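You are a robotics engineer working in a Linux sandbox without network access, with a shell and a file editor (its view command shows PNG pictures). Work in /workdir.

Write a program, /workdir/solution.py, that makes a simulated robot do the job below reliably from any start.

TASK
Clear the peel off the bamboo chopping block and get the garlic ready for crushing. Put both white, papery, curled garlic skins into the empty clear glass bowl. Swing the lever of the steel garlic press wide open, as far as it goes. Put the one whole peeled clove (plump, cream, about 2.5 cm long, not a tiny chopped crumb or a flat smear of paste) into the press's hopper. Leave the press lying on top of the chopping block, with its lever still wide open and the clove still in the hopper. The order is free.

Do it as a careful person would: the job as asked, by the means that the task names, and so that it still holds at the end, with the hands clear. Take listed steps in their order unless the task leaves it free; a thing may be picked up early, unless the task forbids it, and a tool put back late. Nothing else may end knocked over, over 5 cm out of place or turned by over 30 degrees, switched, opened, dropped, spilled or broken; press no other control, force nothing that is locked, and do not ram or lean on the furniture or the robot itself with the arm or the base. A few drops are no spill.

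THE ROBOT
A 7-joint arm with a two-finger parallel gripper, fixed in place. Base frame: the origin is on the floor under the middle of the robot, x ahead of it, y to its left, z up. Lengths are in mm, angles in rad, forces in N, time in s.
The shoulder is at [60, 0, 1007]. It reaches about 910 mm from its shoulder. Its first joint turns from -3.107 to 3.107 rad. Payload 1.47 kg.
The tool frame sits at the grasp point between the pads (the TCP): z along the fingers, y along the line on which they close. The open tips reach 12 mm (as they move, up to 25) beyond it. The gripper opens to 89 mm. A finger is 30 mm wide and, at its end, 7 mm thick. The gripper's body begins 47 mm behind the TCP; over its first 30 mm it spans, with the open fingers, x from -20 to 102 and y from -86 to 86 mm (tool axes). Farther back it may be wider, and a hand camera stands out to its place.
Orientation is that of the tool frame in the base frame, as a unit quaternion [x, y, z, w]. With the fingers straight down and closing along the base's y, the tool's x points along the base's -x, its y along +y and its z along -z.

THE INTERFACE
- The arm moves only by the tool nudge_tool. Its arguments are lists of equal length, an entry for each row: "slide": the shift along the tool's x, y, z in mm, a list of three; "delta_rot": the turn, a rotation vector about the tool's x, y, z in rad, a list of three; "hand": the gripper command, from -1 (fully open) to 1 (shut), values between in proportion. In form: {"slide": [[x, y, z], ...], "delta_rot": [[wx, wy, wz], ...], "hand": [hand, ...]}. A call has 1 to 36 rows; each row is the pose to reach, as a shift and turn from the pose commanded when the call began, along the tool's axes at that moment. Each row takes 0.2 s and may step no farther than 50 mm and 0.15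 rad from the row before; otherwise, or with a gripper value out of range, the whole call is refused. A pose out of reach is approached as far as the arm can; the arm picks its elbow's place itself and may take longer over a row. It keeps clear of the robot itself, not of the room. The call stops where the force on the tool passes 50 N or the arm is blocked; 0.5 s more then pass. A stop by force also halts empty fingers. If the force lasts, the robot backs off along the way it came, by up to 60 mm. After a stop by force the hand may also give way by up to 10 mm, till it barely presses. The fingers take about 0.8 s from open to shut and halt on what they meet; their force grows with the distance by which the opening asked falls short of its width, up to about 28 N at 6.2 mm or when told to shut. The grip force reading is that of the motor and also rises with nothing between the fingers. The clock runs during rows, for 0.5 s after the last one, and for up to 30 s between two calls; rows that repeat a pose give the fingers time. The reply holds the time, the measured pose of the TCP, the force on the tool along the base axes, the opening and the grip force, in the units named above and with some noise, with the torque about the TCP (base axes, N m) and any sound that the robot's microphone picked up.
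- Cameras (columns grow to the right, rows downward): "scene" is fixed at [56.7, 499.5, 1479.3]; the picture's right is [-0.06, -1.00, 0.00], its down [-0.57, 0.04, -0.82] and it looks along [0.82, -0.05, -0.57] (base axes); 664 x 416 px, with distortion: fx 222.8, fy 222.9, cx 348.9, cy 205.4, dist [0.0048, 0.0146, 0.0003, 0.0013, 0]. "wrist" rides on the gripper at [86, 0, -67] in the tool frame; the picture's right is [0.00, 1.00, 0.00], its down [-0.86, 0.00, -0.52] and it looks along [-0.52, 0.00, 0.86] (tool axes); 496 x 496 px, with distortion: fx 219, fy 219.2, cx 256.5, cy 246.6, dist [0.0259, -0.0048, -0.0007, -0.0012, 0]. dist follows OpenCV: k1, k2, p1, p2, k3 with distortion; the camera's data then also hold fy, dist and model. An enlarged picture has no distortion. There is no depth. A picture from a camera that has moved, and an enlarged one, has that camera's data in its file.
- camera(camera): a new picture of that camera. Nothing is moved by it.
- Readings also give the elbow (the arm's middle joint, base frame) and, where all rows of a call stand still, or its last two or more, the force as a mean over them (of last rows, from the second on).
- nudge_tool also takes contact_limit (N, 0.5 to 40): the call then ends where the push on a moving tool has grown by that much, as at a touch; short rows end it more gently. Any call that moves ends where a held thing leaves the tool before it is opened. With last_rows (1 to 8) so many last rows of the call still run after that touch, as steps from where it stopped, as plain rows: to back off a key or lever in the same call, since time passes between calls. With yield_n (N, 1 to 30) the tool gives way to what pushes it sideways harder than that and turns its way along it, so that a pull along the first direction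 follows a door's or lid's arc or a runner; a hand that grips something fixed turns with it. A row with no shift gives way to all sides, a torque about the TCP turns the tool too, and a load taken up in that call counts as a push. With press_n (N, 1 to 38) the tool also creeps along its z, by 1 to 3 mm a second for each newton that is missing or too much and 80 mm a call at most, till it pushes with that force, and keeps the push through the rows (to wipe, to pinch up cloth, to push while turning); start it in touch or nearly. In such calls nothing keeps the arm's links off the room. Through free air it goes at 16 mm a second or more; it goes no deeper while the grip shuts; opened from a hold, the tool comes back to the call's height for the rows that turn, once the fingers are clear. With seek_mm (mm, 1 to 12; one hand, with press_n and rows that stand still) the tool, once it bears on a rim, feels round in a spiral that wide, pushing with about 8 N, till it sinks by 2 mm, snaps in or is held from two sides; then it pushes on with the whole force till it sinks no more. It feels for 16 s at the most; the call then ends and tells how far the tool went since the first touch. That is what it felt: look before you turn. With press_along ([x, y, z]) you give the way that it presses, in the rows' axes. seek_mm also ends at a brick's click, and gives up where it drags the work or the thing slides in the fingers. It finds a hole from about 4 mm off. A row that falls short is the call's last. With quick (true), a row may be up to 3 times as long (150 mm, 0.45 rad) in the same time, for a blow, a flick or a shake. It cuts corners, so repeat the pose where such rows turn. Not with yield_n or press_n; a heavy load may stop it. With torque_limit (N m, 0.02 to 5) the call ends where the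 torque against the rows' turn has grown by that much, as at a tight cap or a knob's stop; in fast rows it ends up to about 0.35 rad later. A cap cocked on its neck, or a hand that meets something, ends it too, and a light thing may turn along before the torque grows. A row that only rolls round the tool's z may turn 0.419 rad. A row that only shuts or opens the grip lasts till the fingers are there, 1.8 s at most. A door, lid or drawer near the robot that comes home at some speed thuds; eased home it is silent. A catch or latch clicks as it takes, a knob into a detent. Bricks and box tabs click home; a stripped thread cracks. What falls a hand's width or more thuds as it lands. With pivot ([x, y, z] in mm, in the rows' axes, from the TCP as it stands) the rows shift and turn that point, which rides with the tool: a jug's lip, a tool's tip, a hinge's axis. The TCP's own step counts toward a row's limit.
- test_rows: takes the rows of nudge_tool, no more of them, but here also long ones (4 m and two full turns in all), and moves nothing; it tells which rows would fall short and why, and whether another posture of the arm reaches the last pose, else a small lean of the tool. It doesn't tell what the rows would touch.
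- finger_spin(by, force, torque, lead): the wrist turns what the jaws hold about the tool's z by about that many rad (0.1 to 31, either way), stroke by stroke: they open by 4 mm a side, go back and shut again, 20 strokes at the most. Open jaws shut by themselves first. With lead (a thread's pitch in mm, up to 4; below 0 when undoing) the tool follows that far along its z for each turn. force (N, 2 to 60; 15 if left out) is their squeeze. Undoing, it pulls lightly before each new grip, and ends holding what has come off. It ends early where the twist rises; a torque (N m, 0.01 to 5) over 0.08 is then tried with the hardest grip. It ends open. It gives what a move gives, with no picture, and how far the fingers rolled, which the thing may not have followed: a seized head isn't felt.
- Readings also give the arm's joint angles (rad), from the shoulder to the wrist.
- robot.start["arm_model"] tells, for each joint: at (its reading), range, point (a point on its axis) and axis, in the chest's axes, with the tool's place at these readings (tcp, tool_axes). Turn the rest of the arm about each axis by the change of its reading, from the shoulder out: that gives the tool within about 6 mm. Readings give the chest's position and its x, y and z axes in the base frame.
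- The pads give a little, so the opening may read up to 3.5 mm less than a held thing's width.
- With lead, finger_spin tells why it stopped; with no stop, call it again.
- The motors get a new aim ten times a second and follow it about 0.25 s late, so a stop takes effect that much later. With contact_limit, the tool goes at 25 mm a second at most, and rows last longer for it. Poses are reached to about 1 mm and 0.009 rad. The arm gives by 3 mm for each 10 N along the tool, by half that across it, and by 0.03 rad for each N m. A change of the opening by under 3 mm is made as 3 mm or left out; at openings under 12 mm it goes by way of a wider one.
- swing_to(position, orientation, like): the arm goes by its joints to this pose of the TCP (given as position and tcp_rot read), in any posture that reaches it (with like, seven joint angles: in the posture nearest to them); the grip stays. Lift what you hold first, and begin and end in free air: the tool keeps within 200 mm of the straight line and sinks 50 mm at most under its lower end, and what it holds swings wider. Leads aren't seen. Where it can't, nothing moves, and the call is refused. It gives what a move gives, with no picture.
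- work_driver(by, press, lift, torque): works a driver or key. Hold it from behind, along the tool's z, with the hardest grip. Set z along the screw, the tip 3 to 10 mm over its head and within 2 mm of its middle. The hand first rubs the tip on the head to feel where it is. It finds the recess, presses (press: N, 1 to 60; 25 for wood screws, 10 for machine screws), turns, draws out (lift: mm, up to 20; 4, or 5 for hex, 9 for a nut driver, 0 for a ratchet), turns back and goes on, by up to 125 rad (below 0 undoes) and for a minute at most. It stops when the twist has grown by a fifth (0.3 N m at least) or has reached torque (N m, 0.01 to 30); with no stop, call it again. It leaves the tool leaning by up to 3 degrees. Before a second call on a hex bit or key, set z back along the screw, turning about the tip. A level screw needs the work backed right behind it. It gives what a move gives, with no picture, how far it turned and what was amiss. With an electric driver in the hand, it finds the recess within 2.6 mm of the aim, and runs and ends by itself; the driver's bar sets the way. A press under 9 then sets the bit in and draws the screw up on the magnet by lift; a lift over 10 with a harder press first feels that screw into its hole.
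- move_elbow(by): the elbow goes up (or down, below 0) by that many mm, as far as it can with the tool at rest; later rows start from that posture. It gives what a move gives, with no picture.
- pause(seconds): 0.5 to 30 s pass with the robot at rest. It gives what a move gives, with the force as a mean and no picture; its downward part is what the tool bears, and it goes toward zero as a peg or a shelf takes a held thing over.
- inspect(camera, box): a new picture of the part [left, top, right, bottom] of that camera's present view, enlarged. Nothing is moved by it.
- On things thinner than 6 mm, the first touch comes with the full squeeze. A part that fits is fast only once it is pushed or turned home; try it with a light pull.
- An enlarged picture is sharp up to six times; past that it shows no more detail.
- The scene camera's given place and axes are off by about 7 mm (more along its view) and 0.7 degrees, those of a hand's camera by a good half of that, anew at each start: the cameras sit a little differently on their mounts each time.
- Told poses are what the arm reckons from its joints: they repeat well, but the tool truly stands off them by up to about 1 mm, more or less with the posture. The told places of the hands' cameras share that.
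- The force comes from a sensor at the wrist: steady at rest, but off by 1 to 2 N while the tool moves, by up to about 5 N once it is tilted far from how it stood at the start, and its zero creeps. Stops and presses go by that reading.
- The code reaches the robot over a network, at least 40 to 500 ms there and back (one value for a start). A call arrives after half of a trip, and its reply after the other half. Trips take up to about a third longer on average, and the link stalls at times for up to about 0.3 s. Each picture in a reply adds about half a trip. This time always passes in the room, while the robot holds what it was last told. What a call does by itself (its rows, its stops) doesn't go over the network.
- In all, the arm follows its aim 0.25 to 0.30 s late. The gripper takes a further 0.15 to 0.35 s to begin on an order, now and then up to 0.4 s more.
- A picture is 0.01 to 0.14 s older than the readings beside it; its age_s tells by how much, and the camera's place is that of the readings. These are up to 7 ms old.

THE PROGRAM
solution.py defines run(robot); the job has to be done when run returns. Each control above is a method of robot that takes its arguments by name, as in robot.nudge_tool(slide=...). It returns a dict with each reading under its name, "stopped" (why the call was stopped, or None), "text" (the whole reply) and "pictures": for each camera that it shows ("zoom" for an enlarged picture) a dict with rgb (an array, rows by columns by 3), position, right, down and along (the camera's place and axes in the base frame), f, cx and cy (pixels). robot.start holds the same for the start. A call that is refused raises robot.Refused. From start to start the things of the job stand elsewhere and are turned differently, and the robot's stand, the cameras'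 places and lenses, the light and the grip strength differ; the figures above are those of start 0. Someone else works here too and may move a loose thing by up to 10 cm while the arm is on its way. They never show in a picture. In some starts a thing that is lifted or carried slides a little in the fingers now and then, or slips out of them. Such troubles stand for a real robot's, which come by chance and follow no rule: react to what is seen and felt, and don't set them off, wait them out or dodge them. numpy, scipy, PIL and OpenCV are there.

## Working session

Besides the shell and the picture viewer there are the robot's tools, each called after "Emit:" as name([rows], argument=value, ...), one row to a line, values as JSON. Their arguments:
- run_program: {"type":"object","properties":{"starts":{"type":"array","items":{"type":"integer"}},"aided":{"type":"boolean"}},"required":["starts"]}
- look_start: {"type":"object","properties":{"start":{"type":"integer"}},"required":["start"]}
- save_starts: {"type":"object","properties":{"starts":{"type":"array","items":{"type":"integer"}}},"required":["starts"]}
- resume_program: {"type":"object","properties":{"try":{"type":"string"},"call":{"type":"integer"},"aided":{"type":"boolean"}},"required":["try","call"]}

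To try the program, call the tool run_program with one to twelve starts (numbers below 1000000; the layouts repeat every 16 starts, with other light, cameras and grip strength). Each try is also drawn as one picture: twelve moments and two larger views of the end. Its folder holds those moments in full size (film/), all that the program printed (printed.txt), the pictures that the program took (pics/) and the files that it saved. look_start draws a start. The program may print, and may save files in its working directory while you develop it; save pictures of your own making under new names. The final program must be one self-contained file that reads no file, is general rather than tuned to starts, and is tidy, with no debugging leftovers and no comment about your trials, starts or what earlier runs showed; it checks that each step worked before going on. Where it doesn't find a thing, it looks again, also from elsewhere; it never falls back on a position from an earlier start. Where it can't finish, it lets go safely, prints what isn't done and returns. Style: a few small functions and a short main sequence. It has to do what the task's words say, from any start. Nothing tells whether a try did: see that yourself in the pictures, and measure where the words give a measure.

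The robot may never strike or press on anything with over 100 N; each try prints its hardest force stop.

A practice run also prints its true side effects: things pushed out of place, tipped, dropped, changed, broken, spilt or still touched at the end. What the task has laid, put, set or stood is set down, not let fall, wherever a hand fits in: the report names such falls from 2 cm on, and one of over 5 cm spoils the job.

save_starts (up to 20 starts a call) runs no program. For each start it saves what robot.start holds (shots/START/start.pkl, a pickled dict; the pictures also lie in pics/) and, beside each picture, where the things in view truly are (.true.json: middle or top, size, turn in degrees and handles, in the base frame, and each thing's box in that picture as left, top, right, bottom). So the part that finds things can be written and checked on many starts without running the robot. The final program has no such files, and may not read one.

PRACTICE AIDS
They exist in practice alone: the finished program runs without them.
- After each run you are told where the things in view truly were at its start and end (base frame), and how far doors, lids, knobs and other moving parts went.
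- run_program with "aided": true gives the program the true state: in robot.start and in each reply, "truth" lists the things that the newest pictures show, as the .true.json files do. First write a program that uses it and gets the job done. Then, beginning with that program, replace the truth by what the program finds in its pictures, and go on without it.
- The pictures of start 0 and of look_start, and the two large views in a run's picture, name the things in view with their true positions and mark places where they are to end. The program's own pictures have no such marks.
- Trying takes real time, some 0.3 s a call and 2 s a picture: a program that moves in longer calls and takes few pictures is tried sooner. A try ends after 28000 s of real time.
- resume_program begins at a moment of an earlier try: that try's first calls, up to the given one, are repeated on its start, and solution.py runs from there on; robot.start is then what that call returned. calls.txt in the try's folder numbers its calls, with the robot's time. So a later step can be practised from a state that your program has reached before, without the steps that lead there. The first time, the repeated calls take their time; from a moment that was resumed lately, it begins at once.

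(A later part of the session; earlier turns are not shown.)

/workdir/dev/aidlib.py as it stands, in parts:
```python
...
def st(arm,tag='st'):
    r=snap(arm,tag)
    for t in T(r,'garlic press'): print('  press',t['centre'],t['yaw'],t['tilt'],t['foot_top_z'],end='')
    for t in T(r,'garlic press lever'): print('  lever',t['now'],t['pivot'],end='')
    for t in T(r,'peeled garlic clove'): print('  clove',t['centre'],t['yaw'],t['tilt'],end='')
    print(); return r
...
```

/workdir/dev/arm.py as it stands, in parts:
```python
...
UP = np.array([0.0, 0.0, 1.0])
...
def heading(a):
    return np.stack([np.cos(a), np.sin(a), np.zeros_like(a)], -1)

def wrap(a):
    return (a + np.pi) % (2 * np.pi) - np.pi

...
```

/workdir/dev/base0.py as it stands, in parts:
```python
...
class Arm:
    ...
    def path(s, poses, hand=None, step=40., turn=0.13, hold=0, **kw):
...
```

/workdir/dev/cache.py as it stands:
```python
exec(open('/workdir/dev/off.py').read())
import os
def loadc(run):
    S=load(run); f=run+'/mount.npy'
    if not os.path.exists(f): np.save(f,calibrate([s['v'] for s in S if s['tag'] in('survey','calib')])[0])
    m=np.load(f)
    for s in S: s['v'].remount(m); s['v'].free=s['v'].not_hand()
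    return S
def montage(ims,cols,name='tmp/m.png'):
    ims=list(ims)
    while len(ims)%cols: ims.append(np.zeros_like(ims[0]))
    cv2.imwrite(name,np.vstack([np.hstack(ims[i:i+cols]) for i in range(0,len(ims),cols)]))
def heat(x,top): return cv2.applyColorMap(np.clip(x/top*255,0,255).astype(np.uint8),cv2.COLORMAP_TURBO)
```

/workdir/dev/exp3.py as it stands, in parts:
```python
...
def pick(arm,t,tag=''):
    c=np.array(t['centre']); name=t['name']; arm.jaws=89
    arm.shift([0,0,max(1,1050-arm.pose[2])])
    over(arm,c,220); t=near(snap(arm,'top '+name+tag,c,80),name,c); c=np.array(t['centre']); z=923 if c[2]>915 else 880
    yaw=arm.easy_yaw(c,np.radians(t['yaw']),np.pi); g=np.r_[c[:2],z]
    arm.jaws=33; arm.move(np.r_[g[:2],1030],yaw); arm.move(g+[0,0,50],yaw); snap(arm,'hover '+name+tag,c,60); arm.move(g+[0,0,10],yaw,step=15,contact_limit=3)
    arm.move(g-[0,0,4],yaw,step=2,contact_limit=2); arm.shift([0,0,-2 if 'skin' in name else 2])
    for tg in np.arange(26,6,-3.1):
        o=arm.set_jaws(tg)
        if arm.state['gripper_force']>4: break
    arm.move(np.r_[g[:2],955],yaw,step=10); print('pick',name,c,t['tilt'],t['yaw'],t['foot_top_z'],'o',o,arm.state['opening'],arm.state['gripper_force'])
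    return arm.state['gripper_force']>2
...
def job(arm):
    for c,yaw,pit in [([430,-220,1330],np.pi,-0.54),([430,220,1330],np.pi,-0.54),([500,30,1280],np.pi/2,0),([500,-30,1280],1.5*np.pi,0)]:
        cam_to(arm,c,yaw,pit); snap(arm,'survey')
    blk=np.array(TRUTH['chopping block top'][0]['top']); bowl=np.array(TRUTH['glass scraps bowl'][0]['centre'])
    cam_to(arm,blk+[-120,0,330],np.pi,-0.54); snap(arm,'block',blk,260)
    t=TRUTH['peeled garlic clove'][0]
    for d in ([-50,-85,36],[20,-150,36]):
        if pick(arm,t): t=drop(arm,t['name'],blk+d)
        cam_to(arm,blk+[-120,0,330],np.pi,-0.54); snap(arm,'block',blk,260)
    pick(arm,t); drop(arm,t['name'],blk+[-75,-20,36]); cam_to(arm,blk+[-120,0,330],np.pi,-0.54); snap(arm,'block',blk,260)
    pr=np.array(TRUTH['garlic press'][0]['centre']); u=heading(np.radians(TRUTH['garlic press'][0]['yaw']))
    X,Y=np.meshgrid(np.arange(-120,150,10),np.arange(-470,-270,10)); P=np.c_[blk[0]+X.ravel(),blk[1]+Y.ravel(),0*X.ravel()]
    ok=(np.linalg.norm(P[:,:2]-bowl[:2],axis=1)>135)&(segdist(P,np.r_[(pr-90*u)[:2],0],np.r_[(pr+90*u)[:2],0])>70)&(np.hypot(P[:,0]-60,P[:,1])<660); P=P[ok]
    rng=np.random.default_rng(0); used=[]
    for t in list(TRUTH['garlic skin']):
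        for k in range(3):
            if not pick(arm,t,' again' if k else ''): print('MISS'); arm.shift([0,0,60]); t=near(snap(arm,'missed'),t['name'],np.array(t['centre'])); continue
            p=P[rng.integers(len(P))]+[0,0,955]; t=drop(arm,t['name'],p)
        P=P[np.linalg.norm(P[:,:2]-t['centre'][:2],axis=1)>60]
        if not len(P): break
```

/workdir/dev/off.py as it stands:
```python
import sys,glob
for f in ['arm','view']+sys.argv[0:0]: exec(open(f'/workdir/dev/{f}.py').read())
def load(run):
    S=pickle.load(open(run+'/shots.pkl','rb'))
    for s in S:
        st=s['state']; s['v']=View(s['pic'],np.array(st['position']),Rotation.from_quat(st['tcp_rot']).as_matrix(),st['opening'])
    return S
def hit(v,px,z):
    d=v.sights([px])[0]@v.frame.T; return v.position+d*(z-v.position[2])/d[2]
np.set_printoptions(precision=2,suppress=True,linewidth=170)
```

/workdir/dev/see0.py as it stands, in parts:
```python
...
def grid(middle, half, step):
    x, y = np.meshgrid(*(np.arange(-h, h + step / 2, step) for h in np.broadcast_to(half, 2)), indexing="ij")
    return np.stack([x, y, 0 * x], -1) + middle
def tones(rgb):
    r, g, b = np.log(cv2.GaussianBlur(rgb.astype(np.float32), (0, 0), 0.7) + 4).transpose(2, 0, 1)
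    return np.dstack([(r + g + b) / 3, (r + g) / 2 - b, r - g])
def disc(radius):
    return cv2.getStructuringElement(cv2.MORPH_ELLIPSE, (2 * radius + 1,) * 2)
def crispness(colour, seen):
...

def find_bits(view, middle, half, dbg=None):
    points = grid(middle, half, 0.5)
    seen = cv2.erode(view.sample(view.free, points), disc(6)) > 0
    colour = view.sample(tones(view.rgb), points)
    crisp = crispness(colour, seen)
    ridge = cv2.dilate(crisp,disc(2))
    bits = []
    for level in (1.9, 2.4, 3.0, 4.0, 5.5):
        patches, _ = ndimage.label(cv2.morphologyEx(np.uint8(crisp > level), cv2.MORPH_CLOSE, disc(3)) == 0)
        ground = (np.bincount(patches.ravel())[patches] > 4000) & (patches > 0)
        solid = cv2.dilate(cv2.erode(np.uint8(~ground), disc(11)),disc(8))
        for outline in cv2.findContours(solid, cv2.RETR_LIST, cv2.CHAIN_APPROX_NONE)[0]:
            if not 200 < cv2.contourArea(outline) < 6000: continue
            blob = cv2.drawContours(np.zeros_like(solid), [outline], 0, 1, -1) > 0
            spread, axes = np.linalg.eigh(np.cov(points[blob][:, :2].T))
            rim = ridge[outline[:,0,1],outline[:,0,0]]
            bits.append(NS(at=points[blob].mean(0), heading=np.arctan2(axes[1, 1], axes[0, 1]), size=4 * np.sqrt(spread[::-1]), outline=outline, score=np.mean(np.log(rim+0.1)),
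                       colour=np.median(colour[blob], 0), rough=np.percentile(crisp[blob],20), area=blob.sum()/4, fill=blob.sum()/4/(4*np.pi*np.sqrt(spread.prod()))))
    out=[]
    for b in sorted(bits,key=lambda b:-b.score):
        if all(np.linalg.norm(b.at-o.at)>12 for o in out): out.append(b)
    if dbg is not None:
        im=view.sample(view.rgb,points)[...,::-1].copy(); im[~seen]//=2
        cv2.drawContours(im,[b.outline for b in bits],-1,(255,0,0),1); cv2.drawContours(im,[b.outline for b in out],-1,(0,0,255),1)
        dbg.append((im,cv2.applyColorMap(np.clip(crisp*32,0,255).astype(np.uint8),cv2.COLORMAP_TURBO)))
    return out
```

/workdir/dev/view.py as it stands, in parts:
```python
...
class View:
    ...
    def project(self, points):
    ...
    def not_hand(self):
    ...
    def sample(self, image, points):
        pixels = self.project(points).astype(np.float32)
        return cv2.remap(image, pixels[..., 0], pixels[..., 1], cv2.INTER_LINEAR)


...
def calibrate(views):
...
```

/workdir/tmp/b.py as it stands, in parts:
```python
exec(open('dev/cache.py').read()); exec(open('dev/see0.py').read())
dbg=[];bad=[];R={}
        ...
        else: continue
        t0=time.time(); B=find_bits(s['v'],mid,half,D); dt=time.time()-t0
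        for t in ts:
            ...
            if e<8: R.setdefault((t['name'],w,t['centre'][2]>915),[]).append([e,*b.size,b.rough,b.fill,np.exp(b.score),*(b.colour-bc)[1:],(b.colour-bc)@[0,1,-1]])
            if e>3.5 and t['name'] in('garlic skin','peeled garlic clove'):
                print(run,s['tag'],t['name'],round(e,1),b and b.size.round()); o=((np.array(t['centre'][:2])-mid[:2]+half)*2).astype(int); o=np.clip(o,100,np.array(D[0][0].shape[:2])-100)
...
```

View /workdir/tmp/m2.png

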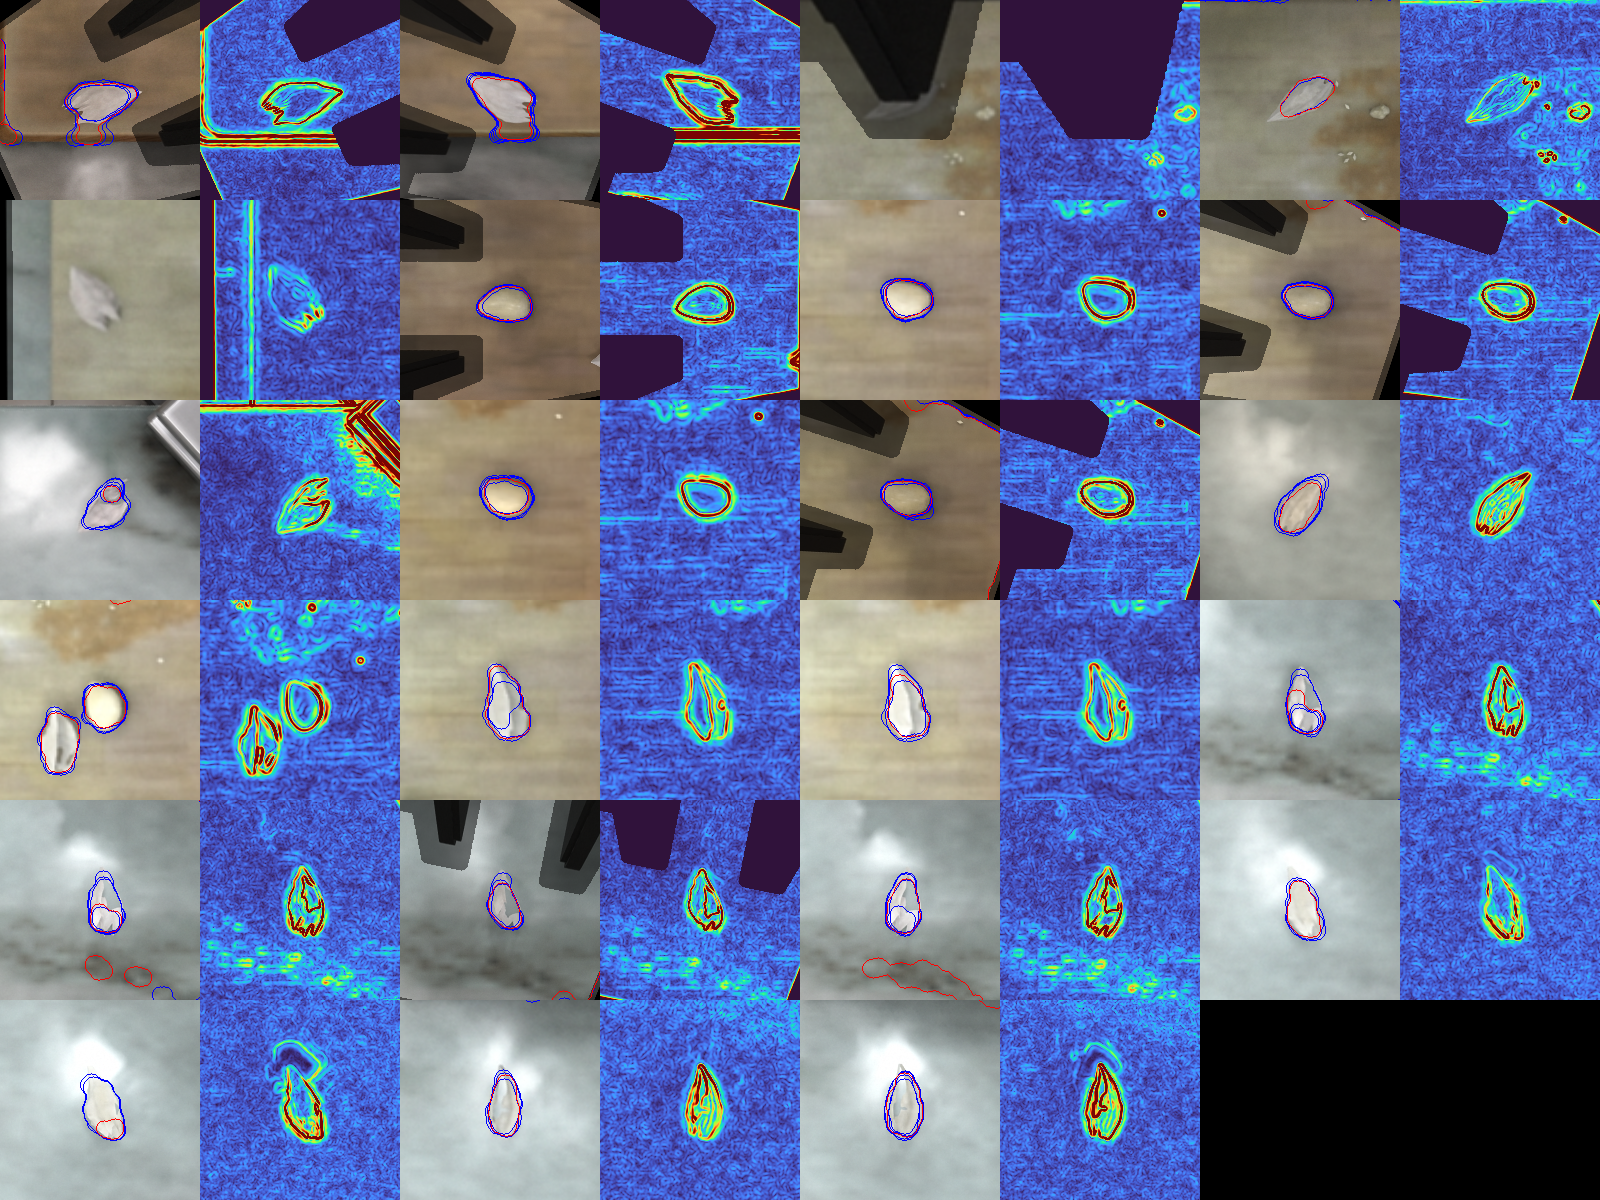

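```bash
cd /workdir && python3 - <<'EOF'
s=open('dev/see0.py').read()
i=s.index('def find_bits')
s=s[:i]+'''
def enclosed(edges):
    patches, _ = ndimage.label(cv2.morphologyEx(np.uint8(edges), cv2.MORPH_CLOSE, disc(3)) == 0)
    ground = (np.bincount(patches.ravel())[patches] > 4000) & (patches > 0)
    return cv2.dilate(cv2.erode(np.uint8(~ground), disc(11)), disc(8))
def find_bits(view, middle, half, wood, dbg=None):
    points = grid(middle, half, 0.5)
    seen = cv2.erode(view.sample(view.free, points), disc(6)) > 0
    colour = view.sample(tones(view.rgb), points)
    crisp = crispness(colour, seen)
    ridge = np.log(cv2.dilate(crisp, disc(2)) + 0.1)
    colour = cv2.GaussianBlur(colour, (0, 0), 1.5) - wood
    masks = [enclosed(crisp > level) for level in (1.9, 2.4, 3.0, 4.0, 5.5)]
    masks.append(cv2.morphologyEx(np.uint8(seen & (colour[..., 2] - colour[..., 1] > 0.07)), cv2.MORPH_OPEN, disc(5)))
    bits = []
    for mask in masks:
        for outline in cv2.findContours(mask, cv2.RETR_LIST, cv2.CHAIN_APPROX_NONE)[0]:
            if not 200 < cv2.contourArea(outline) < 6000: continue
            blob = cv2.drawContours(np.zeros_like(mask), [outline], 0, 1, -1) > 0
            tone = np.median(colour[blob], 0)
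            flat = points[blob][np.linalg.norm((colour[blob] - tone)[:, 1:], axis=1) < 0.1]
            if len(flat)<100: continue
            spread, axes = np.linalg.eigh(np.cov(flat[:, :2].T))
            bits.append(NS(at=flat.mean(0), heading=np.arctan2(axes[1, 1], axes[0, 1]), size=4 * np.sqrt(spread[::-1]), outline=outline, score=ridge[outline[:,0,1],outline[:,0,0]].mean()+0.5*np.log(len(flat)/1400),
                       colour=tone+wood, rough=np.percentile(crisp[blob],20), area=len(flat)/4, fill=len(flat)/4/(4*np.pi*np.sqrt(spread.prod()))))
    out=[]
    for b in sorted(bits,key=lambda b:-b.score):
        if all(np.linalg.norm(b.at-o.at)>14 for o in out): out.append(b)
    if dbg is not None:
        im=view.sample(view.rgb,points)[...,::-1].copy(); im[~seen]//=2
        cv2.drawContours(im,[b.outline for b in bits],-1,(255,0,0),1); cv2.drawContours(im,[b.outline for b in out],-1,(0,0,255),1)
        dbg.append((im,cv2.applyColorMap(np.clip(crisp*32,0,255).astype(np.uint8),cv2.COLORMAP_TURBO)))
    return out
'''
open('dev/see0.py','w').write(s)
EOF
sed -i "s/find_bits(s\['v'\],mid,half,D)/find_bits(s['v'],mid,half,bc,D)/; s/if e>3.5/if e>4/" tmp/b.py; time python3 tmp/b.py
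```

```text
runs/011_start5 block garlic skin 53.4 [12.  8.]
runs/014_start10 lost garlic skin garlic skin 4.4 [28. 19.]
runs/014_start4 block garlic skin 4.2 [36. 20.]
runs/014_start4 top garlic skin again garlic skin 4.2 [29. 18.]
runs/014_start4 lost garlic skin garlic skin 5.5 [30. 16.]
runs/014_start4 top garlic skin again garlic skin 4.7 [34. 19.]
('crumb of garlic', 'block', True) 84 
    [ 0.06  9.19  8.04  1.07  0.48  2.27 -0.12 -0.11 -0.02] 
    [ 1.37 12.97 11.1   2.47  0.99  4.   -0.09 -0.09 -0.  ] 
    [ 7.46 70.23 21.57  3.62  1.    5.36  0.03  0.01  0.04]
('garlic paste', 'block', True) 36 
    [ 0.29 32.23 20.41  0.99  0.88  5.99 -0.14 -0.13 -0.02] 
    [ 1.76 40.47 31.48  1.34  0.98 10.76 -0.13 -0.12 -0.01] 
    [ 7.15 53.18 32.63  1.67  0.99 13.52 -0.13 -0.11 -0.01]
('garlic skin', 'block', True) 43 
    [ 0.25 29.59 15.36  0.8   0.91  4.28 -0.25 -0.14 -0.14] 
    [ 1.42 32.39 19.46  1.28  0.98  9.6  -0.23 -0.11 -0.13] 
    [ 4.21 38.09 23.92  1.95  0.99 12.84 -0.2  -0.1  -0.09]
('garlic skin', 'hover', False) 16 
    [ 0.14 28.11 15.74  1.34  0.95 10.59 -0.26 -0.14 -0.14] 
    [ 1.99 34.26 17.51  1.92  0.98 15.57 -0.24 -0.12 -0.12] 
    [ 3.47 40.39 22.9   2.86  1.   24.2  -0.22 -0.11 -0.09]
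('garlic skin', 'hover', True) 29 
    [ 0.42 29.26 14.65  0.8   0.84  8.15 -0.26 -0.13 -0.14] 
    [ 1.16 32.7  18.71  1.1   0.95 14.71 -0.24 -0.11 -0.13] 
    [ 2.81 38.48 21.37  1.82  0.99 25.99 -0.19 -0.09 -0.07]
('garlic skin', 'lost', False) 21 
    [ 0.51 27.7  15.74  1.22  0.96  5.64 -0.27 -0.15 -0.14] 
    [ 2.15 31.47 17.62  1.96  0.98  8.14 -0.25 -0.13 -0.11] 
    [ 5.48 34.79 22.66  2.66  0.99 11.34 -0.23 -0.12 -0.1 ]
('garlic skin', 'top', False) 16 
    [ 0.66 29.1  16.61  1.32  0.98  7.79 -0.26 -0.14 -0.14] 
    [ 2.33 32.12 17.65  1.99  0.99 11.7  -0.25 -0.13 -0.12] 
    [ 4.69 34.52 21.26  3.    0.99 13.94 -0.23 -0.11 -0.1 ]
('garlic skin', 'top', True) 29 
    [ 0.2  29.55 14.68  0.97  0.91  4.93 -0.26 -0.13 -0.14] 
    [ 1.24 30.71 18.65  1.37  0.97 16.17 -0.24 -0.11 -0.13] 
    [ 3.7  35.2  21.43  1.98  0.99 25.11 -0.21 -0.1  -0.09]
('peeled garlic clove', 'block', True) 22 
    [ 0.79 21.95 17.7   0.71  0.84  6.33 -0.12 -0.11 -0.01] 
    [ 2.22 26.53 19.5   1.1   0.99  8.44 -0.07 -0.1   0.02] 
    [ 3.8  28.36 21.68  1.63  1.   12.48 -0.06 -0.08  0.03]
('peeled garlic clove', 'hover', True) 18 
    [ 0.61 23.21 17.12  0.93  0.98 11.54 -0.1  -0.11  0.  ] 
    [ 1.95 26.69 18.21  1.33  0.99 16.8  -0.06 -0.09  0.03] 
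    [ 3.93 29.65 18.92  1.67  1.   23.06 -0.05 -0.08  0.04]
('peeled garlic clove', 'lost', True) 12 
    [ 0.61 24.71 16.68  0.84  0.81  9.79 -0.1  -0.11 -0.  ] 
    [ 2.11 25.82 18.09  1.29  0.99 14.07 -0.09 -0.1   0.01] 
    [ 3.2  27.27 20.64  2.23  1.   18.21 -0.07 -0.09  0.03]
('peeled garlic clove', 'top', True) 18 
    [ 0.22 24.92 17.09  0.81  0.79 13.12 -0.1  -0.11  0.  ] 
    [ 1.63 26.03 18.19  1.23  0.99 15.96 -0.06 -0.1   0.03] 
    [ 3.28 26.81 18.96  2.05  0.99 22.17 -0.05 -0.08  0.04]
real	0m21.131s
user	0m20.052s
sys	0m1.144s
```

View /workdir/tmp/m.png

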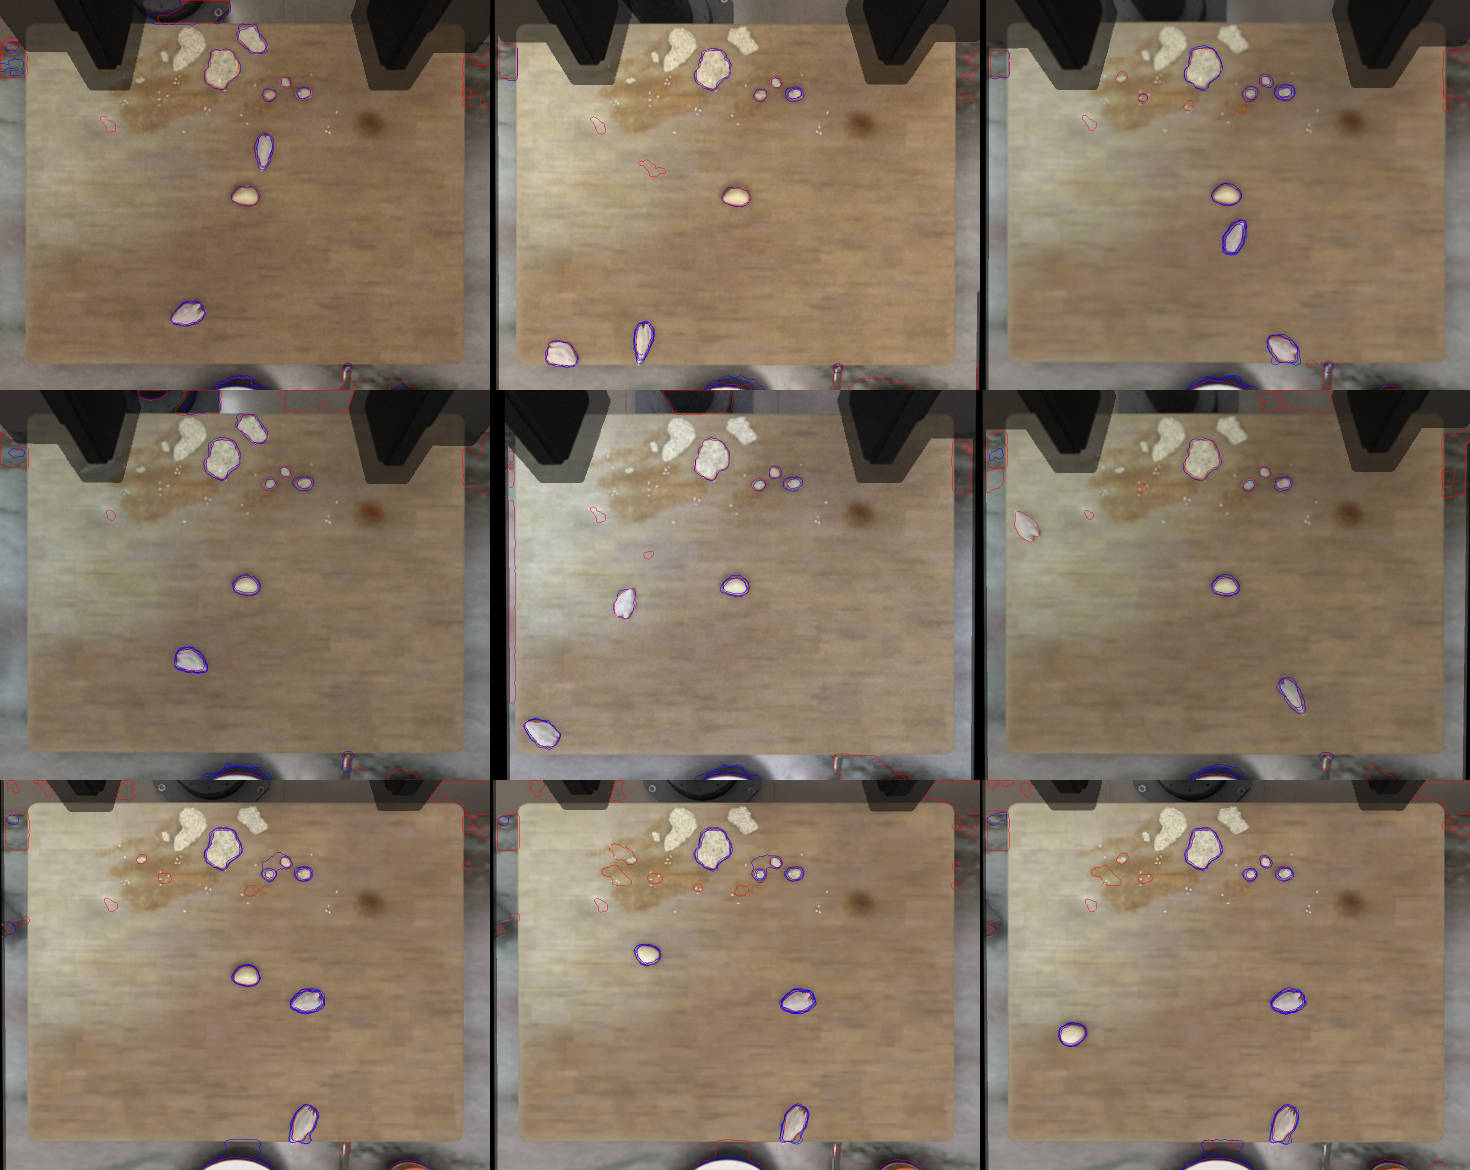

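```bash
cd /workdir && cat > tmp/p.py <<'EOF'
exec(open('dev/cache.py').read()); exec(open('dev/see0.py').read())
ims=[]
def frame(s):
    pr=[t for t in s['truth'] if t['name']=='garlic press'][0]; lv=[t for t in s['truth'] if t['name']=='garlic press lever'][0]
    return np.r_[lv['pivot'][:2],pr['foot_top_z'][0]],np.radians(pr['yaw']),lv
for run,tag,n,h in [('011_start9','press',0,42),('011_start3','press',0,42),('011_start2','open',0,29),('011_start9','open',0,29)]:
    S=loadc('runs/'+run); s=[s for s in S if s['tag']==tag][n]; o,a,lv=frame(s); print(lv)
    ss,tt=np.meshgrid(np.arange(-20,200,0.125),np.arange(-28,28,0.125))
    P=o+ss[...,None]*heading(a)+tt[...,None]*heading(a+np.pi/2)+[0,0,h]
    im=s['v'].sample(s['v'].rgb,P)[...,::-1].copy()
    for x in range(-20,200,10):
        cv2.line(im,((x+20)*8,0),((x+20)*8,14),(0,255,255)); cv2.putText(im,str(x),((x+20)*8+2,26),0,0.4,(0,255,255))
        for y in range(-20,21,5): cv2.circle(im,((x+20)*8,(y+28)*8),1,(0,0,255),-1)
    ims.append(im)
montage(ims,1)
EOF
python3 tmp/p.py
```

```text
{'name': 'garlic press lever', 'centre': [476.0, -215.0, 916.0], 'handles': [[447.0, -282.0, 920.0]], 'moves': 'turns', 'axis': [-0.92, 0.39, 0.0], 'pivot': [508.0, -139.0, 916.0], 'now': -0.0, 'shut_open': [0.0, 140.0]}
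{'name': 'garlic press lever', 'centre': [441.0, -182.0, 916.0], 'handles': [[367.0, -177.0, 920.0]], 'moves': 'turns', 'axis': [0.07, 1.0, 0.0], 'pivot': [523.0, -188.0, 916.0], 'now': -0.0, 'shut_open': [0.0, 140.0]}
{'name': 'garlic press lever', 'centre': [368.0, 414.0, 1012.0], 'handles': [[322.0, 451.0, 1056.0]], 'moves': 'turns', 'axis': [-0.63, -0.78, 0.0], 'pivot': [417.0, 374.0, 959.0], 'now': 140.0, 'shut_open': [0.0, 140.0]}
{'name': 'garlic press lever', 'centre': [447.0, 382.0, 1012.0], 'handles': [[410.0, 427.0, 1056.0]], 'moves': 'turns', 'axis': [-0.77, -0.64, 0.0], 'pivot': [488.0, 334.0, 959.0], 'now': 140.0, 'shut_open': [0.0, 140.0]}
```

View /workdir/tmp/m.png

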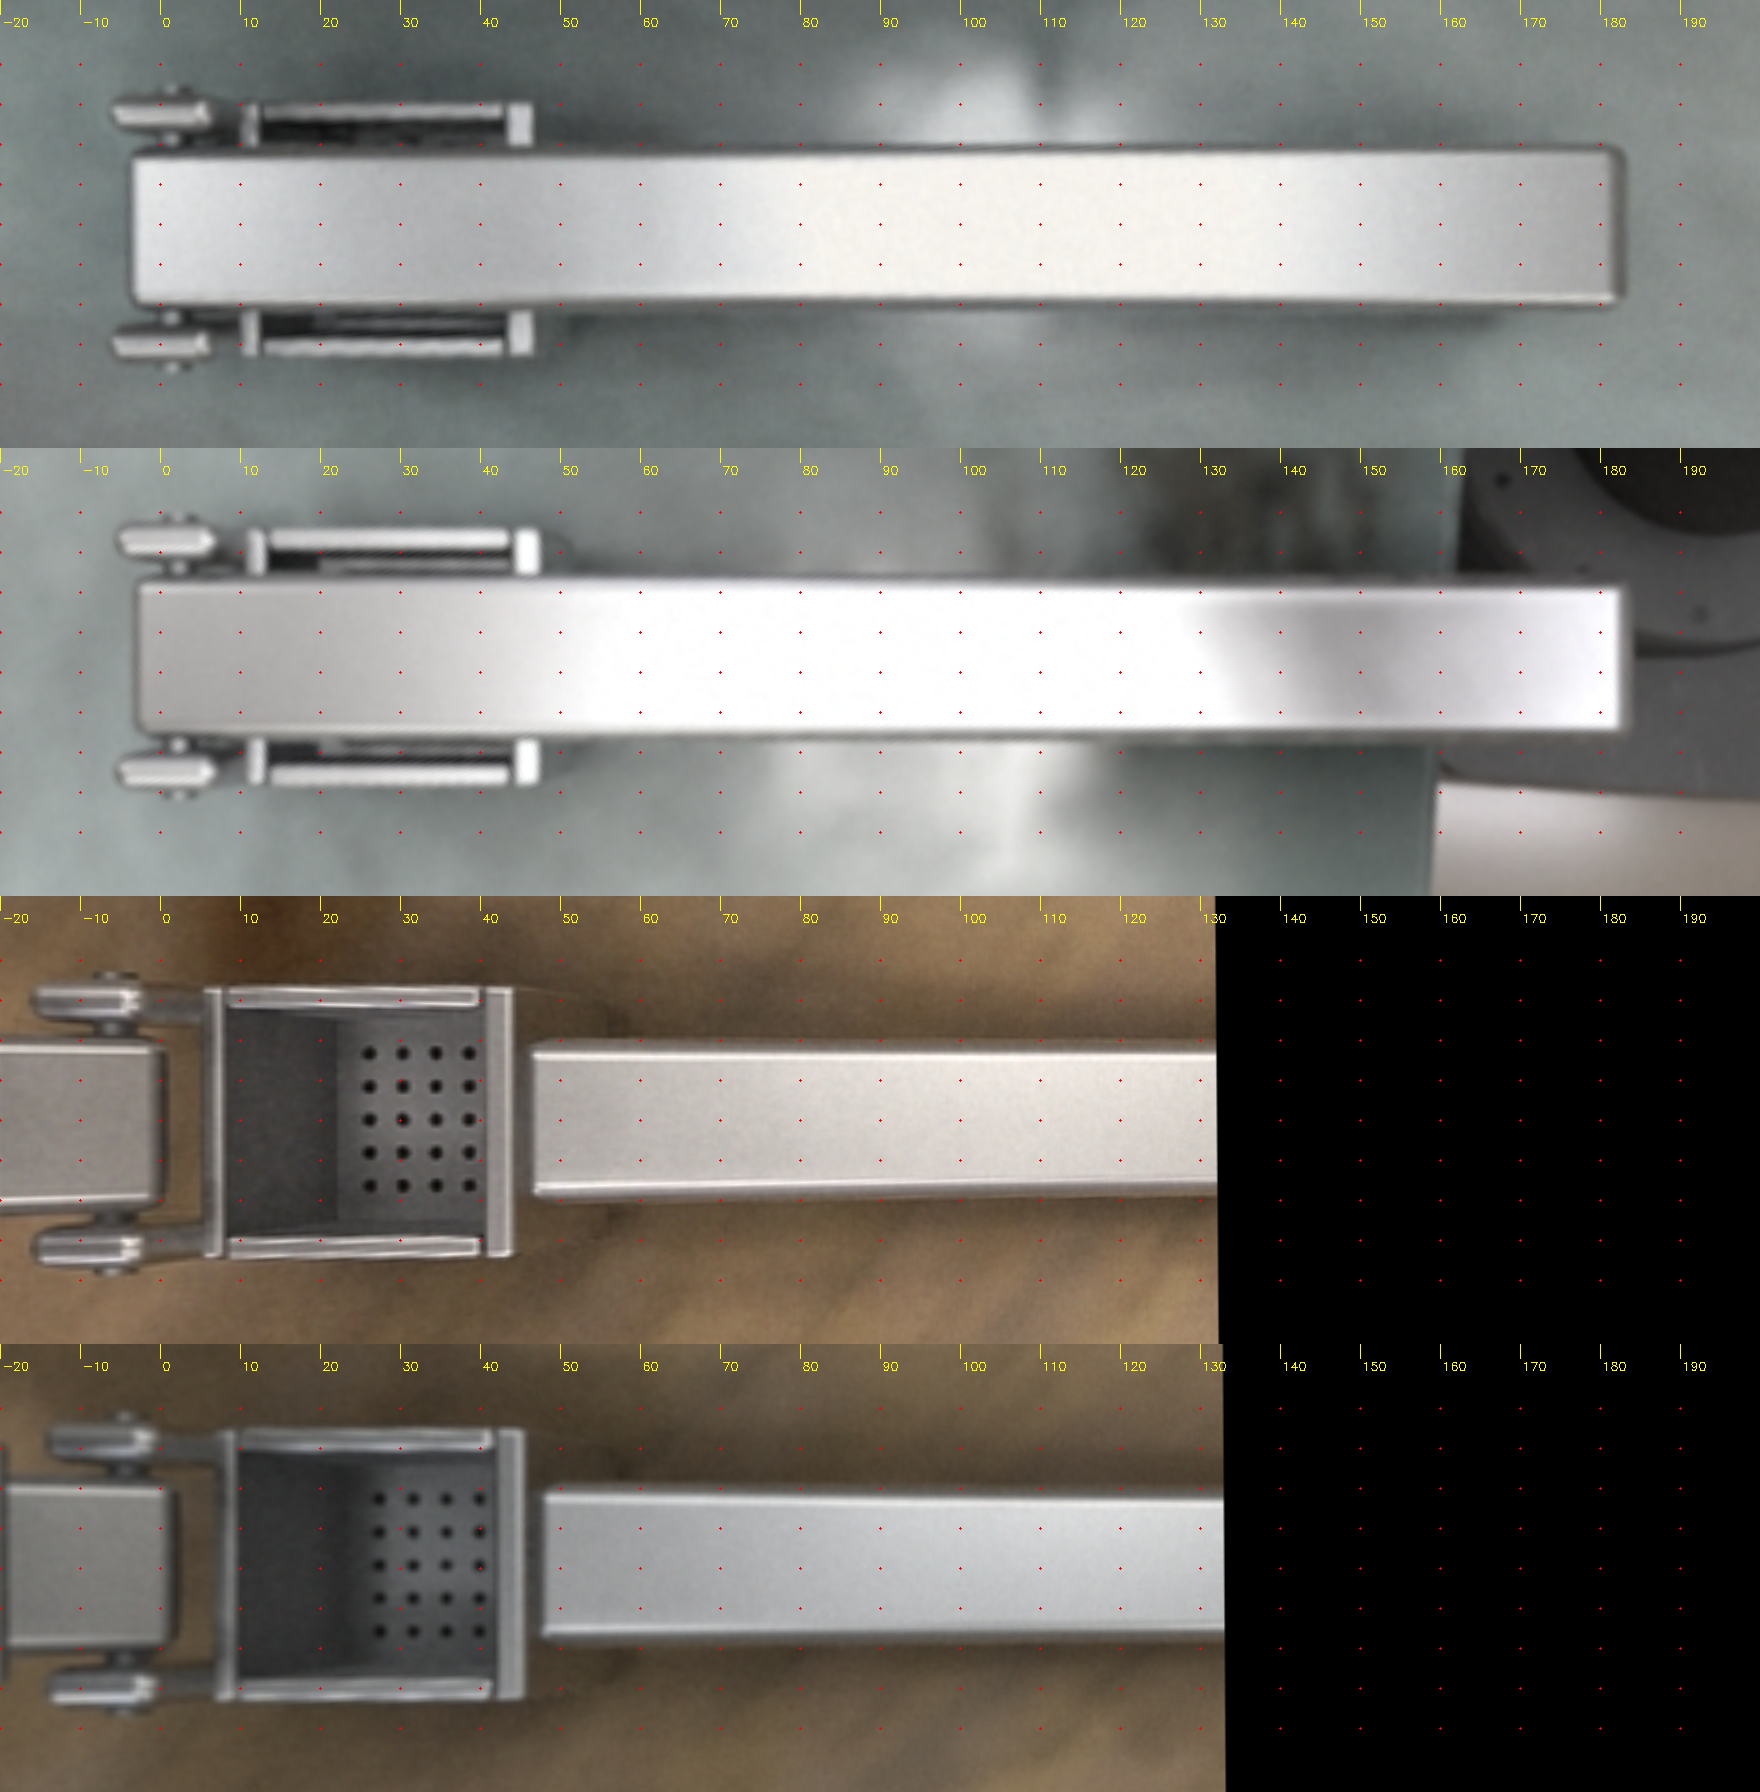

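```bash
cd /workdir && cat > dev/see1.py <<'EOF'
def wire(*lines, step=5.0):
    """Short strokes (from, to) along polylines."""
    pieces = []
    for line in lines:
        for a, b in zip(line[:-1], line[1:]):
            stops = np.linspace(a, b, max(2, round(np.linalg.norm(np.subtract(a, b)) / step) + 1))
            pieces.append(np.stack([stops[:-1], stops[1:]], 1))
    return np.concatenate(pieces)
def mirrored(strokes):
    return np.concatenate([strokes, strokes * [1, -1, 1]])
PIVOT=np.array([0,0,35.5])
def lever_wire(angle):
    shut = np.concatenate([mirrored(wire([(-4, 9.5, 41), (181, 9.5, 43)],step=8)), mirrored(wire([(-4, 0, 41), (-4, 9, 41)], [(181, 0, 43), (181, 9, 43)],step=2.5))])
    return (shut - PIVOT) @ Rotation.from_euler("y", angle).as_matrix() + PIVOT
RAILS = mirrored(wire([(7.5, 10, 29), (7.5, 15.5, 29), (42.5, 15.5, 29), (42.5, 10, 29)], [(-6, 15, 40), (6, 15, 40)], step=3))
SHUT_PRESS = np.concatenate([RAILS, lever_wire(0)])
OPEN_PRESS = np.concatenate([RAILS, mirrored(wire([(7.5, 0, 29), (7.5, 10, 29)], [(42.5, 0, 29), (42.5, 10, 29)], step=2)), mirrored(wire([(46, 9.5, 28), (105, 9.5, 15), (180, 9.5, 8.5)],step=8))])
BOWL = wire(69 * heading(np.linspace(0, 2 * np.pi, 73)) + 64 * UP,step=6)
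BLOCK = wire([(175, 225, 0), (-175, 225, 0), (-175, -225, 0), (175, -225, 0), (175, 225, 0)], step=12)
def placed(points, place):
    """points of a thing in the base frame; place = x,y,z,heading (any leading shape)."""
    place=np.asarray(place); p=place.reshape(place.shape[:-1]+(1,)*(np.ndim(points)-1)+(4,))
    points=np.asarray(points,float)
    xy=(points[...,0]+1j*points[...,1])*np.exp(1j*p[...,3])
    return np.stack([xy.real+p[...,0],xy.imag+p[...,1],points[...,2]+p[...,2]],-1)
EPS=0.03
def edge_field(colour, blur):
    """Per pixel, how clearly an edge runs there; twice its direction is the phase."""
    down, across = np.gradient(cv2.GaussianBlur(colour * np.float32([1, 1, 0]), (0, 0), 0.7), axis=(0, 1))
    slope = across + 1j * down
    field = -np.sum(slope ** 2, 2) / (np.sum(np.abs(slope) ** 2, 2) + EPS ** 2)
    return cv2.GaussianBlur(np.dstack([field.real, field.imag]), (0, 0), blur)
def sweep(views, model, middle, half, turns, step=2.0, n=1, dbg=None):
    reach = int(np.abs(model[..., :2]).max() * 1.3 / step) + 2
    points = grid(middle + np.median(model[..., 2]) * UP, np.add(half, reach * step), step).transpose(1,0,2)
    seen = [cv2.erode(v.sample(v.free, points), disc(3))[..., None] for v in views]
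    field = sum(edge_field(v.sample(tones(v.rgb), points), 0.8) * s for v, s in zip(views, seen)) / np.maximum(sum(seen), 1).astype(np.float32)
    scores = []
    for turn in turns:
        ends = placed(model, [0, 0, 0, turn])
        way = np.diff(ends[..., 0] + 1j * ends[..., 1])[:, 0]
        stencil = np.zeros((2 * reach + 1,) * 2, np.complex64)
        x, y, _ = np.round(ends.mean(1).T / step).astype(int) + reach
        np.add.at(stencil, (y, x), (way / abs(way)) ** 2 / len(model))
        scores.append(cv2.matchTemplate(field, np.dstack([stencil.real, stencil.imag]), cv2.TM_CCORR))
    scores=np.array(scores); best=scores.max(0); out=[]
    for _ in range(n):
        y,x=np.unravel_index(best.argmax(),best.shape); out.append((np.r_[points[y+reach,x+reach,:2],middle[2],turns[scores[:,y,x].argmax()]],best[y,x]))
        cv2.circle(best,(int(x),int(y)),int(30/step),0,-1)
    if dbg is not None: dbg.append(heat(np.linalg.norm(field,axis=2),1))
    return out
def agreement(views, model, places):
    ends = placed(model, places)
    total = count = 0
    for v in views:
        px = v.project(ends); way = np.diff(px[..., 0] + 1j * px[..., 1])[..., 0]
        at = px.mean(-2).astype(np.float32)
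        got = cv2.remap(v.edges, at, None, cv2.INTER_LINEAR); seen = cv2.remap(v.free, at, None, cv2.INTER_NEAREST)
        total = total + (seen * ((got[..., 0] - 1j * got[..., 1]) * (way / abs(way)) ** 2).real).sum(1)
        count = count + seen.sum(1)
    return total / np.maximum(count, 0.4 * len(model))
def settle(views, model, place, span=6.0):
    for v in views: v.edges=edge_field(tones(v.rgb),1.5)
    steps = np.stack(np.meshgrid(*[np.linspace(-1, 1, 9)] * 2, 0, np.linspace(-1, 1, 9)/np.abs(model).max()*1.5), -1).reshape(-1, 4)
    for size in (span, span / 2, span / 6):
        places = place + size * steps
        scores = agreement(views, model, places)
        place = places[scores.argmax()]
    return place, scores.max()
EOF
cat > tmp/s.py <<'EOF'
exec(open('dev/cache.py').read()); exec(open('dev/see0.py').read()); exec(open('dev/see1.py').read())
dbg=[]
def first(S,n): return [t for s in S for t in s['truth'] if t['name']==n][0]
for run in sorted(glob.glob('runs/01[14]*'))+['runs/008_start8','runs/008_start1']:
    S=load(run); V=[s['v'] for s in S if s['tag']=='survey'][:4]; m,P=calibrate(V)
    for v in V: v.free=v.not_hand()
    zs=np.arange(np.median(P[:,2])-100,np.median(P[:,2])+100,0.5); k=np.exp(-0.5*((zs[:,None]-P[:,2])/3)**2).sum(1); pk=[i for i in range(1,len(k)-1) if k[i]>k[i-1] and k[i]>k[i+1]]; pk=sorted(pk,key=lambda i:-k[i])[:3]
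    print(run,len(P),[(zs[i].round(1).item(),round(k[i])) for i in pk],m[:3].round(1),np.load(run+'/mount.npy')[:3].round(1) if os.path.exists(run+'/mount.npy') else '')
    zc,zb=sorted(zs[pk[:2]])
    pr=first(S,'garlic press'); tp=np.r_[first(S,'garlic press lever')['pivot'][:2],np.radians(pr['yaw'])]
    for name,model,mid,half,turns,step,tr in [('block',BLOCK,[570,150,zb],(250,350),np.radians(np.arange(0,180,2)),4.,np.r_[first(S,'chopping block top')['top'][:2],0]),('bowl',BOWL,[600,0,zc],(350,600),[0.],2.,np.r_[first(S,'glass scraps bowl')['centre'][:2],0]),('press',SHUT_PRESS,[550,-100,zc],(330,480),np.radians(np.arange(0,360,3)),2.,tp)]:
        t0=time.time(); C=sweep(V,model,np.array(mid,float),half,turns,step,3,dbg if name=='press' else None); dt=time.time()-t0
        F=[settle(V,model,c[0]) for c in C]
        print('   ',name,round(dt,1),' | '.join(f"{(f[0][:2]-tr[:2]).round(1)} {np.degrees(wrap(f[0][3]-tr[2])):.1f} {c[1]:.2f} {f[1]:.2f}" for c,f in zip(C,F)))
montage(dbg[:6],3)
EOF
time python3 tmp/s.py
```

```text
runs/011_start0 336 [(924.6, 134), (880.6, 126), (989.6, 1)] [  3.5   0.7 -11.7] [  3.6  -0.1 -10.9]
    block 0.5 [-11. -12.] -3.8 0.77 nan | [  -3. -460.] -1.8 0.44 nan | [-11. -44.] -3.8 0.43 nan
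    bowl 0.3 [-1.5 -0.5] -2.5 0.67 0.67 | [121. 304.] -12.5 0.52 nan | [ -71. -498.] -12.5 0.29 nan
    press 2.0 [ 1.  -1.5] -0.5 0.51 0.42 | [186.8 -72.2] -115.8 0.50 0.46 | [184.2  99.8] 59.2 0.46 0.40
runs/011_start2 386 [(879.2, 149), (923.7, 149), (809.2, 1)] [ 3.3 -2.1 -0.6] [ 3.  -2.4 -1.4]
    block 0.5 [ -9. -10.] -3.8 0.67 nan | [ 23. -10.] -3.8 0.36 nan | [ -9. -42.] -3.8 0.36 nan
    bowl 0.2 [0. 0.] -5.6 0.76 0.72 | [179.5 367. ] 2.8 0.36 0.32 | [ 220. -369.] -12.5 0.31 nan
    press 2.1 [-0.8  0.2] -1.1 0.52 0.48 | [366.5 -52. ] 28.5 0.50 0.47 | [ 83. 156.] 178.9 0.49 0.45
runs/011_start3 558 [(923.5, 302), (880.5, 153), (907.0, 5)] [-0.2 -0.   0.3] [-0.5  0.9 -0.3]
    block 0.5 [-11.2 -10. ] -3.8 0.73 nan | [ 11.2 -28. ] -3.8 0.37 nan | [-12.  58.] -3.8 0.37 nan
    bowl 0.2 [-1.8  1.8] 7.8 0.65 0.65 | [121.5 337.8] 3.4 0.38 0.35 | [120.8 315.5] 9.0 0.33 0.33
    press 2.1 [ 202.  -151.2] -84.0 0.53 0.48 | [-1.   2.5] 0.3 0.50 0.46 | [200.2  22.5] 92.8 0.48 0.39
runs/011_start5 328 [(878.9, 150), (922.9, 76), (843.9, 2)] [ 0.4  1.1 -5.5] [ 0.4  1.8 -6.1]
    block 0.5 [-10. -14.] -3.8 0.75 nan | [  16.5 -451.5] -0.5 0.41 0.36 | [-10. -46.] -3.8 0.41 nan
    bowl 0.2 [-1.   0.2] -2.2 0.72 0.70 | [157. 300.] -12.5 0.52 nan | [169. 272.] -12.5 0.34 nan
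    press 2.1 [ -21.2 -174.2] -178.7 0.55 0.53 | [-0.8  1. ] 0.5 0.54 0.51 | [ 341.  -168.5] -168.6 0.47 0.44
runs/011_start6 332 [(924.3, 138), (880.8, 109), (951.8, 1)] [-7.   3.3 10.7] [-6.9  4.2 10.1]
    block 0.5 [  0.  -11.8] -1.6 0.70 nan | [  0.2 -20. ] 0.1 0.36 0.36 | [-48. -12.] -3.8 0.36 nan
    bowl 0.2 [ 0.2 -0.5] 9.0 0.66 0.64 | [180.8 444.2] -5.9 0.36 0.32 | [181.5 414.2] -1.9 0.32 0.28
    press 2.1 [ 279. -152.] -167.7 0.47 nan | [ -63. -178.] 174.3 0.44 nan | [281.   6.] 12.3 0.43 nan
runs/011_start9 491 [(925.0, 251), (881.0, 126), (856.0, 1)] [-0.2 -1.7  0.5] [-0.4 -2.   0.2]
    block 0.5 [ 0.8 -0.2] -0.1 0.70 0.57 | [  0.5 -26.5] 0.0 0.38 0.34 | [-41.5   0. ] -0.2 0.35 0.30
    bowl 0.2 [-1.  -0.8] 5.6 0.68 0.66 | [128.  312.5] 0.6 0.38 0.34 | [ 140. -296.] -12.5 0.36 nan
    press 2.0 [ 202. -259.] -161.7 0.52 nan | [-0.2  1.5] 0.7 0.50 0.47 | [ -68.8 -161.2] 179.8 0.49 0.47
runs/014_start10 662 [(922.4, 422), (878.9, 137), (849.9, 1)] [0.8 3.  5.9] [0.8 3.  5.9]
    block 0.5 [0.2 1. ] -0.1 0.76 0.61 | [-10.  66.] -3.8 0.39 nan | [-47.    1.2] 0.0 0.37 0.32
    bowl 0.2 [0.8 0.2] 0.6 0.70 0.66 | [ 153. -225.] -12.5 0.30 nan | [143.8 385. ] 4.7 0.30 0.26
    press 2.1 [1.8 0.5] 0.1 0.58 0.53 | [-128.  -118.8] -179.1 0.51 0.45 | [ 227. -303.] -136.7 0.45 nan
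runs/014_start13 709 [(880.5, 306), (923.0, 270), (906.0, 3)] [ 3.6  1.4 -5.5] [ 3.6  1.4 -5.5]
    block 0.5 [-11. -12.] -3.8 0.69 nan | [  23.5 -450.2] 0.1 0.41 0.37 | [-59. -12.] -3.8 0.37 nan
    bowl 0.2 [0.  0.5] -0.3 0.75 0.75 | [193.5 304.8] 3.7 0.44 0.38 | [175. 434.] -12.5 0.33 nan
    press 1.9 [234.  16.] 58.0 0.49 0.47 | [231.5 189.5] -124.3 0.44 0.41 | [-209.  403.] -122.3 0.44 0.36
runs/014_start4 569 [(923.9, 298), (880.4, 143), (850.9, 1)] [-1.7 -0.6 -3.6] [-1.7 -0.6 -3.6]
    block 0.4 [0.2 1. ] -0.1 0.72 0.59 | [-10.  62.] -3.8 0.37 nan | [  0. -22.] 179.8 0.36 0.34
    bowl 0.2 [0.8 0.8] -0.9 0.73 0.71 | [175.5 320.8] 1.6 0.32 0.27 | [210. 687.] -12.5 0.32 nan
    press 1.9 [-80.5 299.5] 0.1 0.47 0.43 | [1.2 1. ] 0.1 0.47 0.46 | [ 302. -226.] 174.3 0.45 nan
runs/014_start7 527 [(880.5, 221), (924.0, 211), (841.5, 1)] [ 2.  -3.3 -4.5] [ 2.  -3.3 -4.5]
    block 0.4 [ -8. -12.] -3.8 0.74 nan | [-12. -40.] -3.8 0.39 nan | [  15. -460.] -3.8 0.37 nan
    bowl 0.2 [0.2 0.2] 3.1 0.72 0.69 | [167.  321.2] -12.5 0.40 nan | [139. 450.] -12.5 0.34 nan
    press 2.0 [169.5  53.2] 178.8 0.49 0.40 | [361.2 -25.5] 74.3 0.49 0.47 | [1.  1.8] -0.2 0.48 0.47
runs/008_start8 560 [(924.4, 304), (881.9, 152), (946.4, 2)] [-1.9 -0.2 -2.3] 
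    block 0.4 [-10. -12.] -3.8 0.80 nan | [-10.  56.] -3.8 0.48 nan | [-10. -44.] -3.8 0.47 nan
    bowl 0.2 [ 0.2 -2.2] 7.2 0.59 0.61 | [110. 266.] -12.5 0.47 nan | [108. 298.] -12.5 0.30 nan
    press 1.9 [ 250. -186.] 175.3 0.50 nan | [-0.8 -0.5] 0.5 0.46 0.47 | [246. -44.] 1.3 0.46 nan
runs/008_start1 346 [(881.2, 156), (924.2, 76), (908.2, 4)] [ 1.4 -4.  -5.6] 
    block 0.4 [ -8. -10.] -3.8 0.73 nan | [ -8. -42.] -3.8 0.42 nan | [  22.8 -451.5] -0.2 0.40 0.35
    bowl 0.2 [0.5 0.2] -4.0 0.71 0.68 | [143. 311.] -12.5 0.53 nan | [131. 451.] -12.5 0.35 nan
    press 2.0 [293.5 -49.2] 84.8 0.48 0.45 | [ 1.2 -1.2] 0.5 0.47 0.43 | [290.  122.8] -98.4 0.45 0.42<string>:59: RuntimeWarning: invalid value encountered in divide

real	1m1.262s
user	1m1.487s
sys	0m1.905s
```

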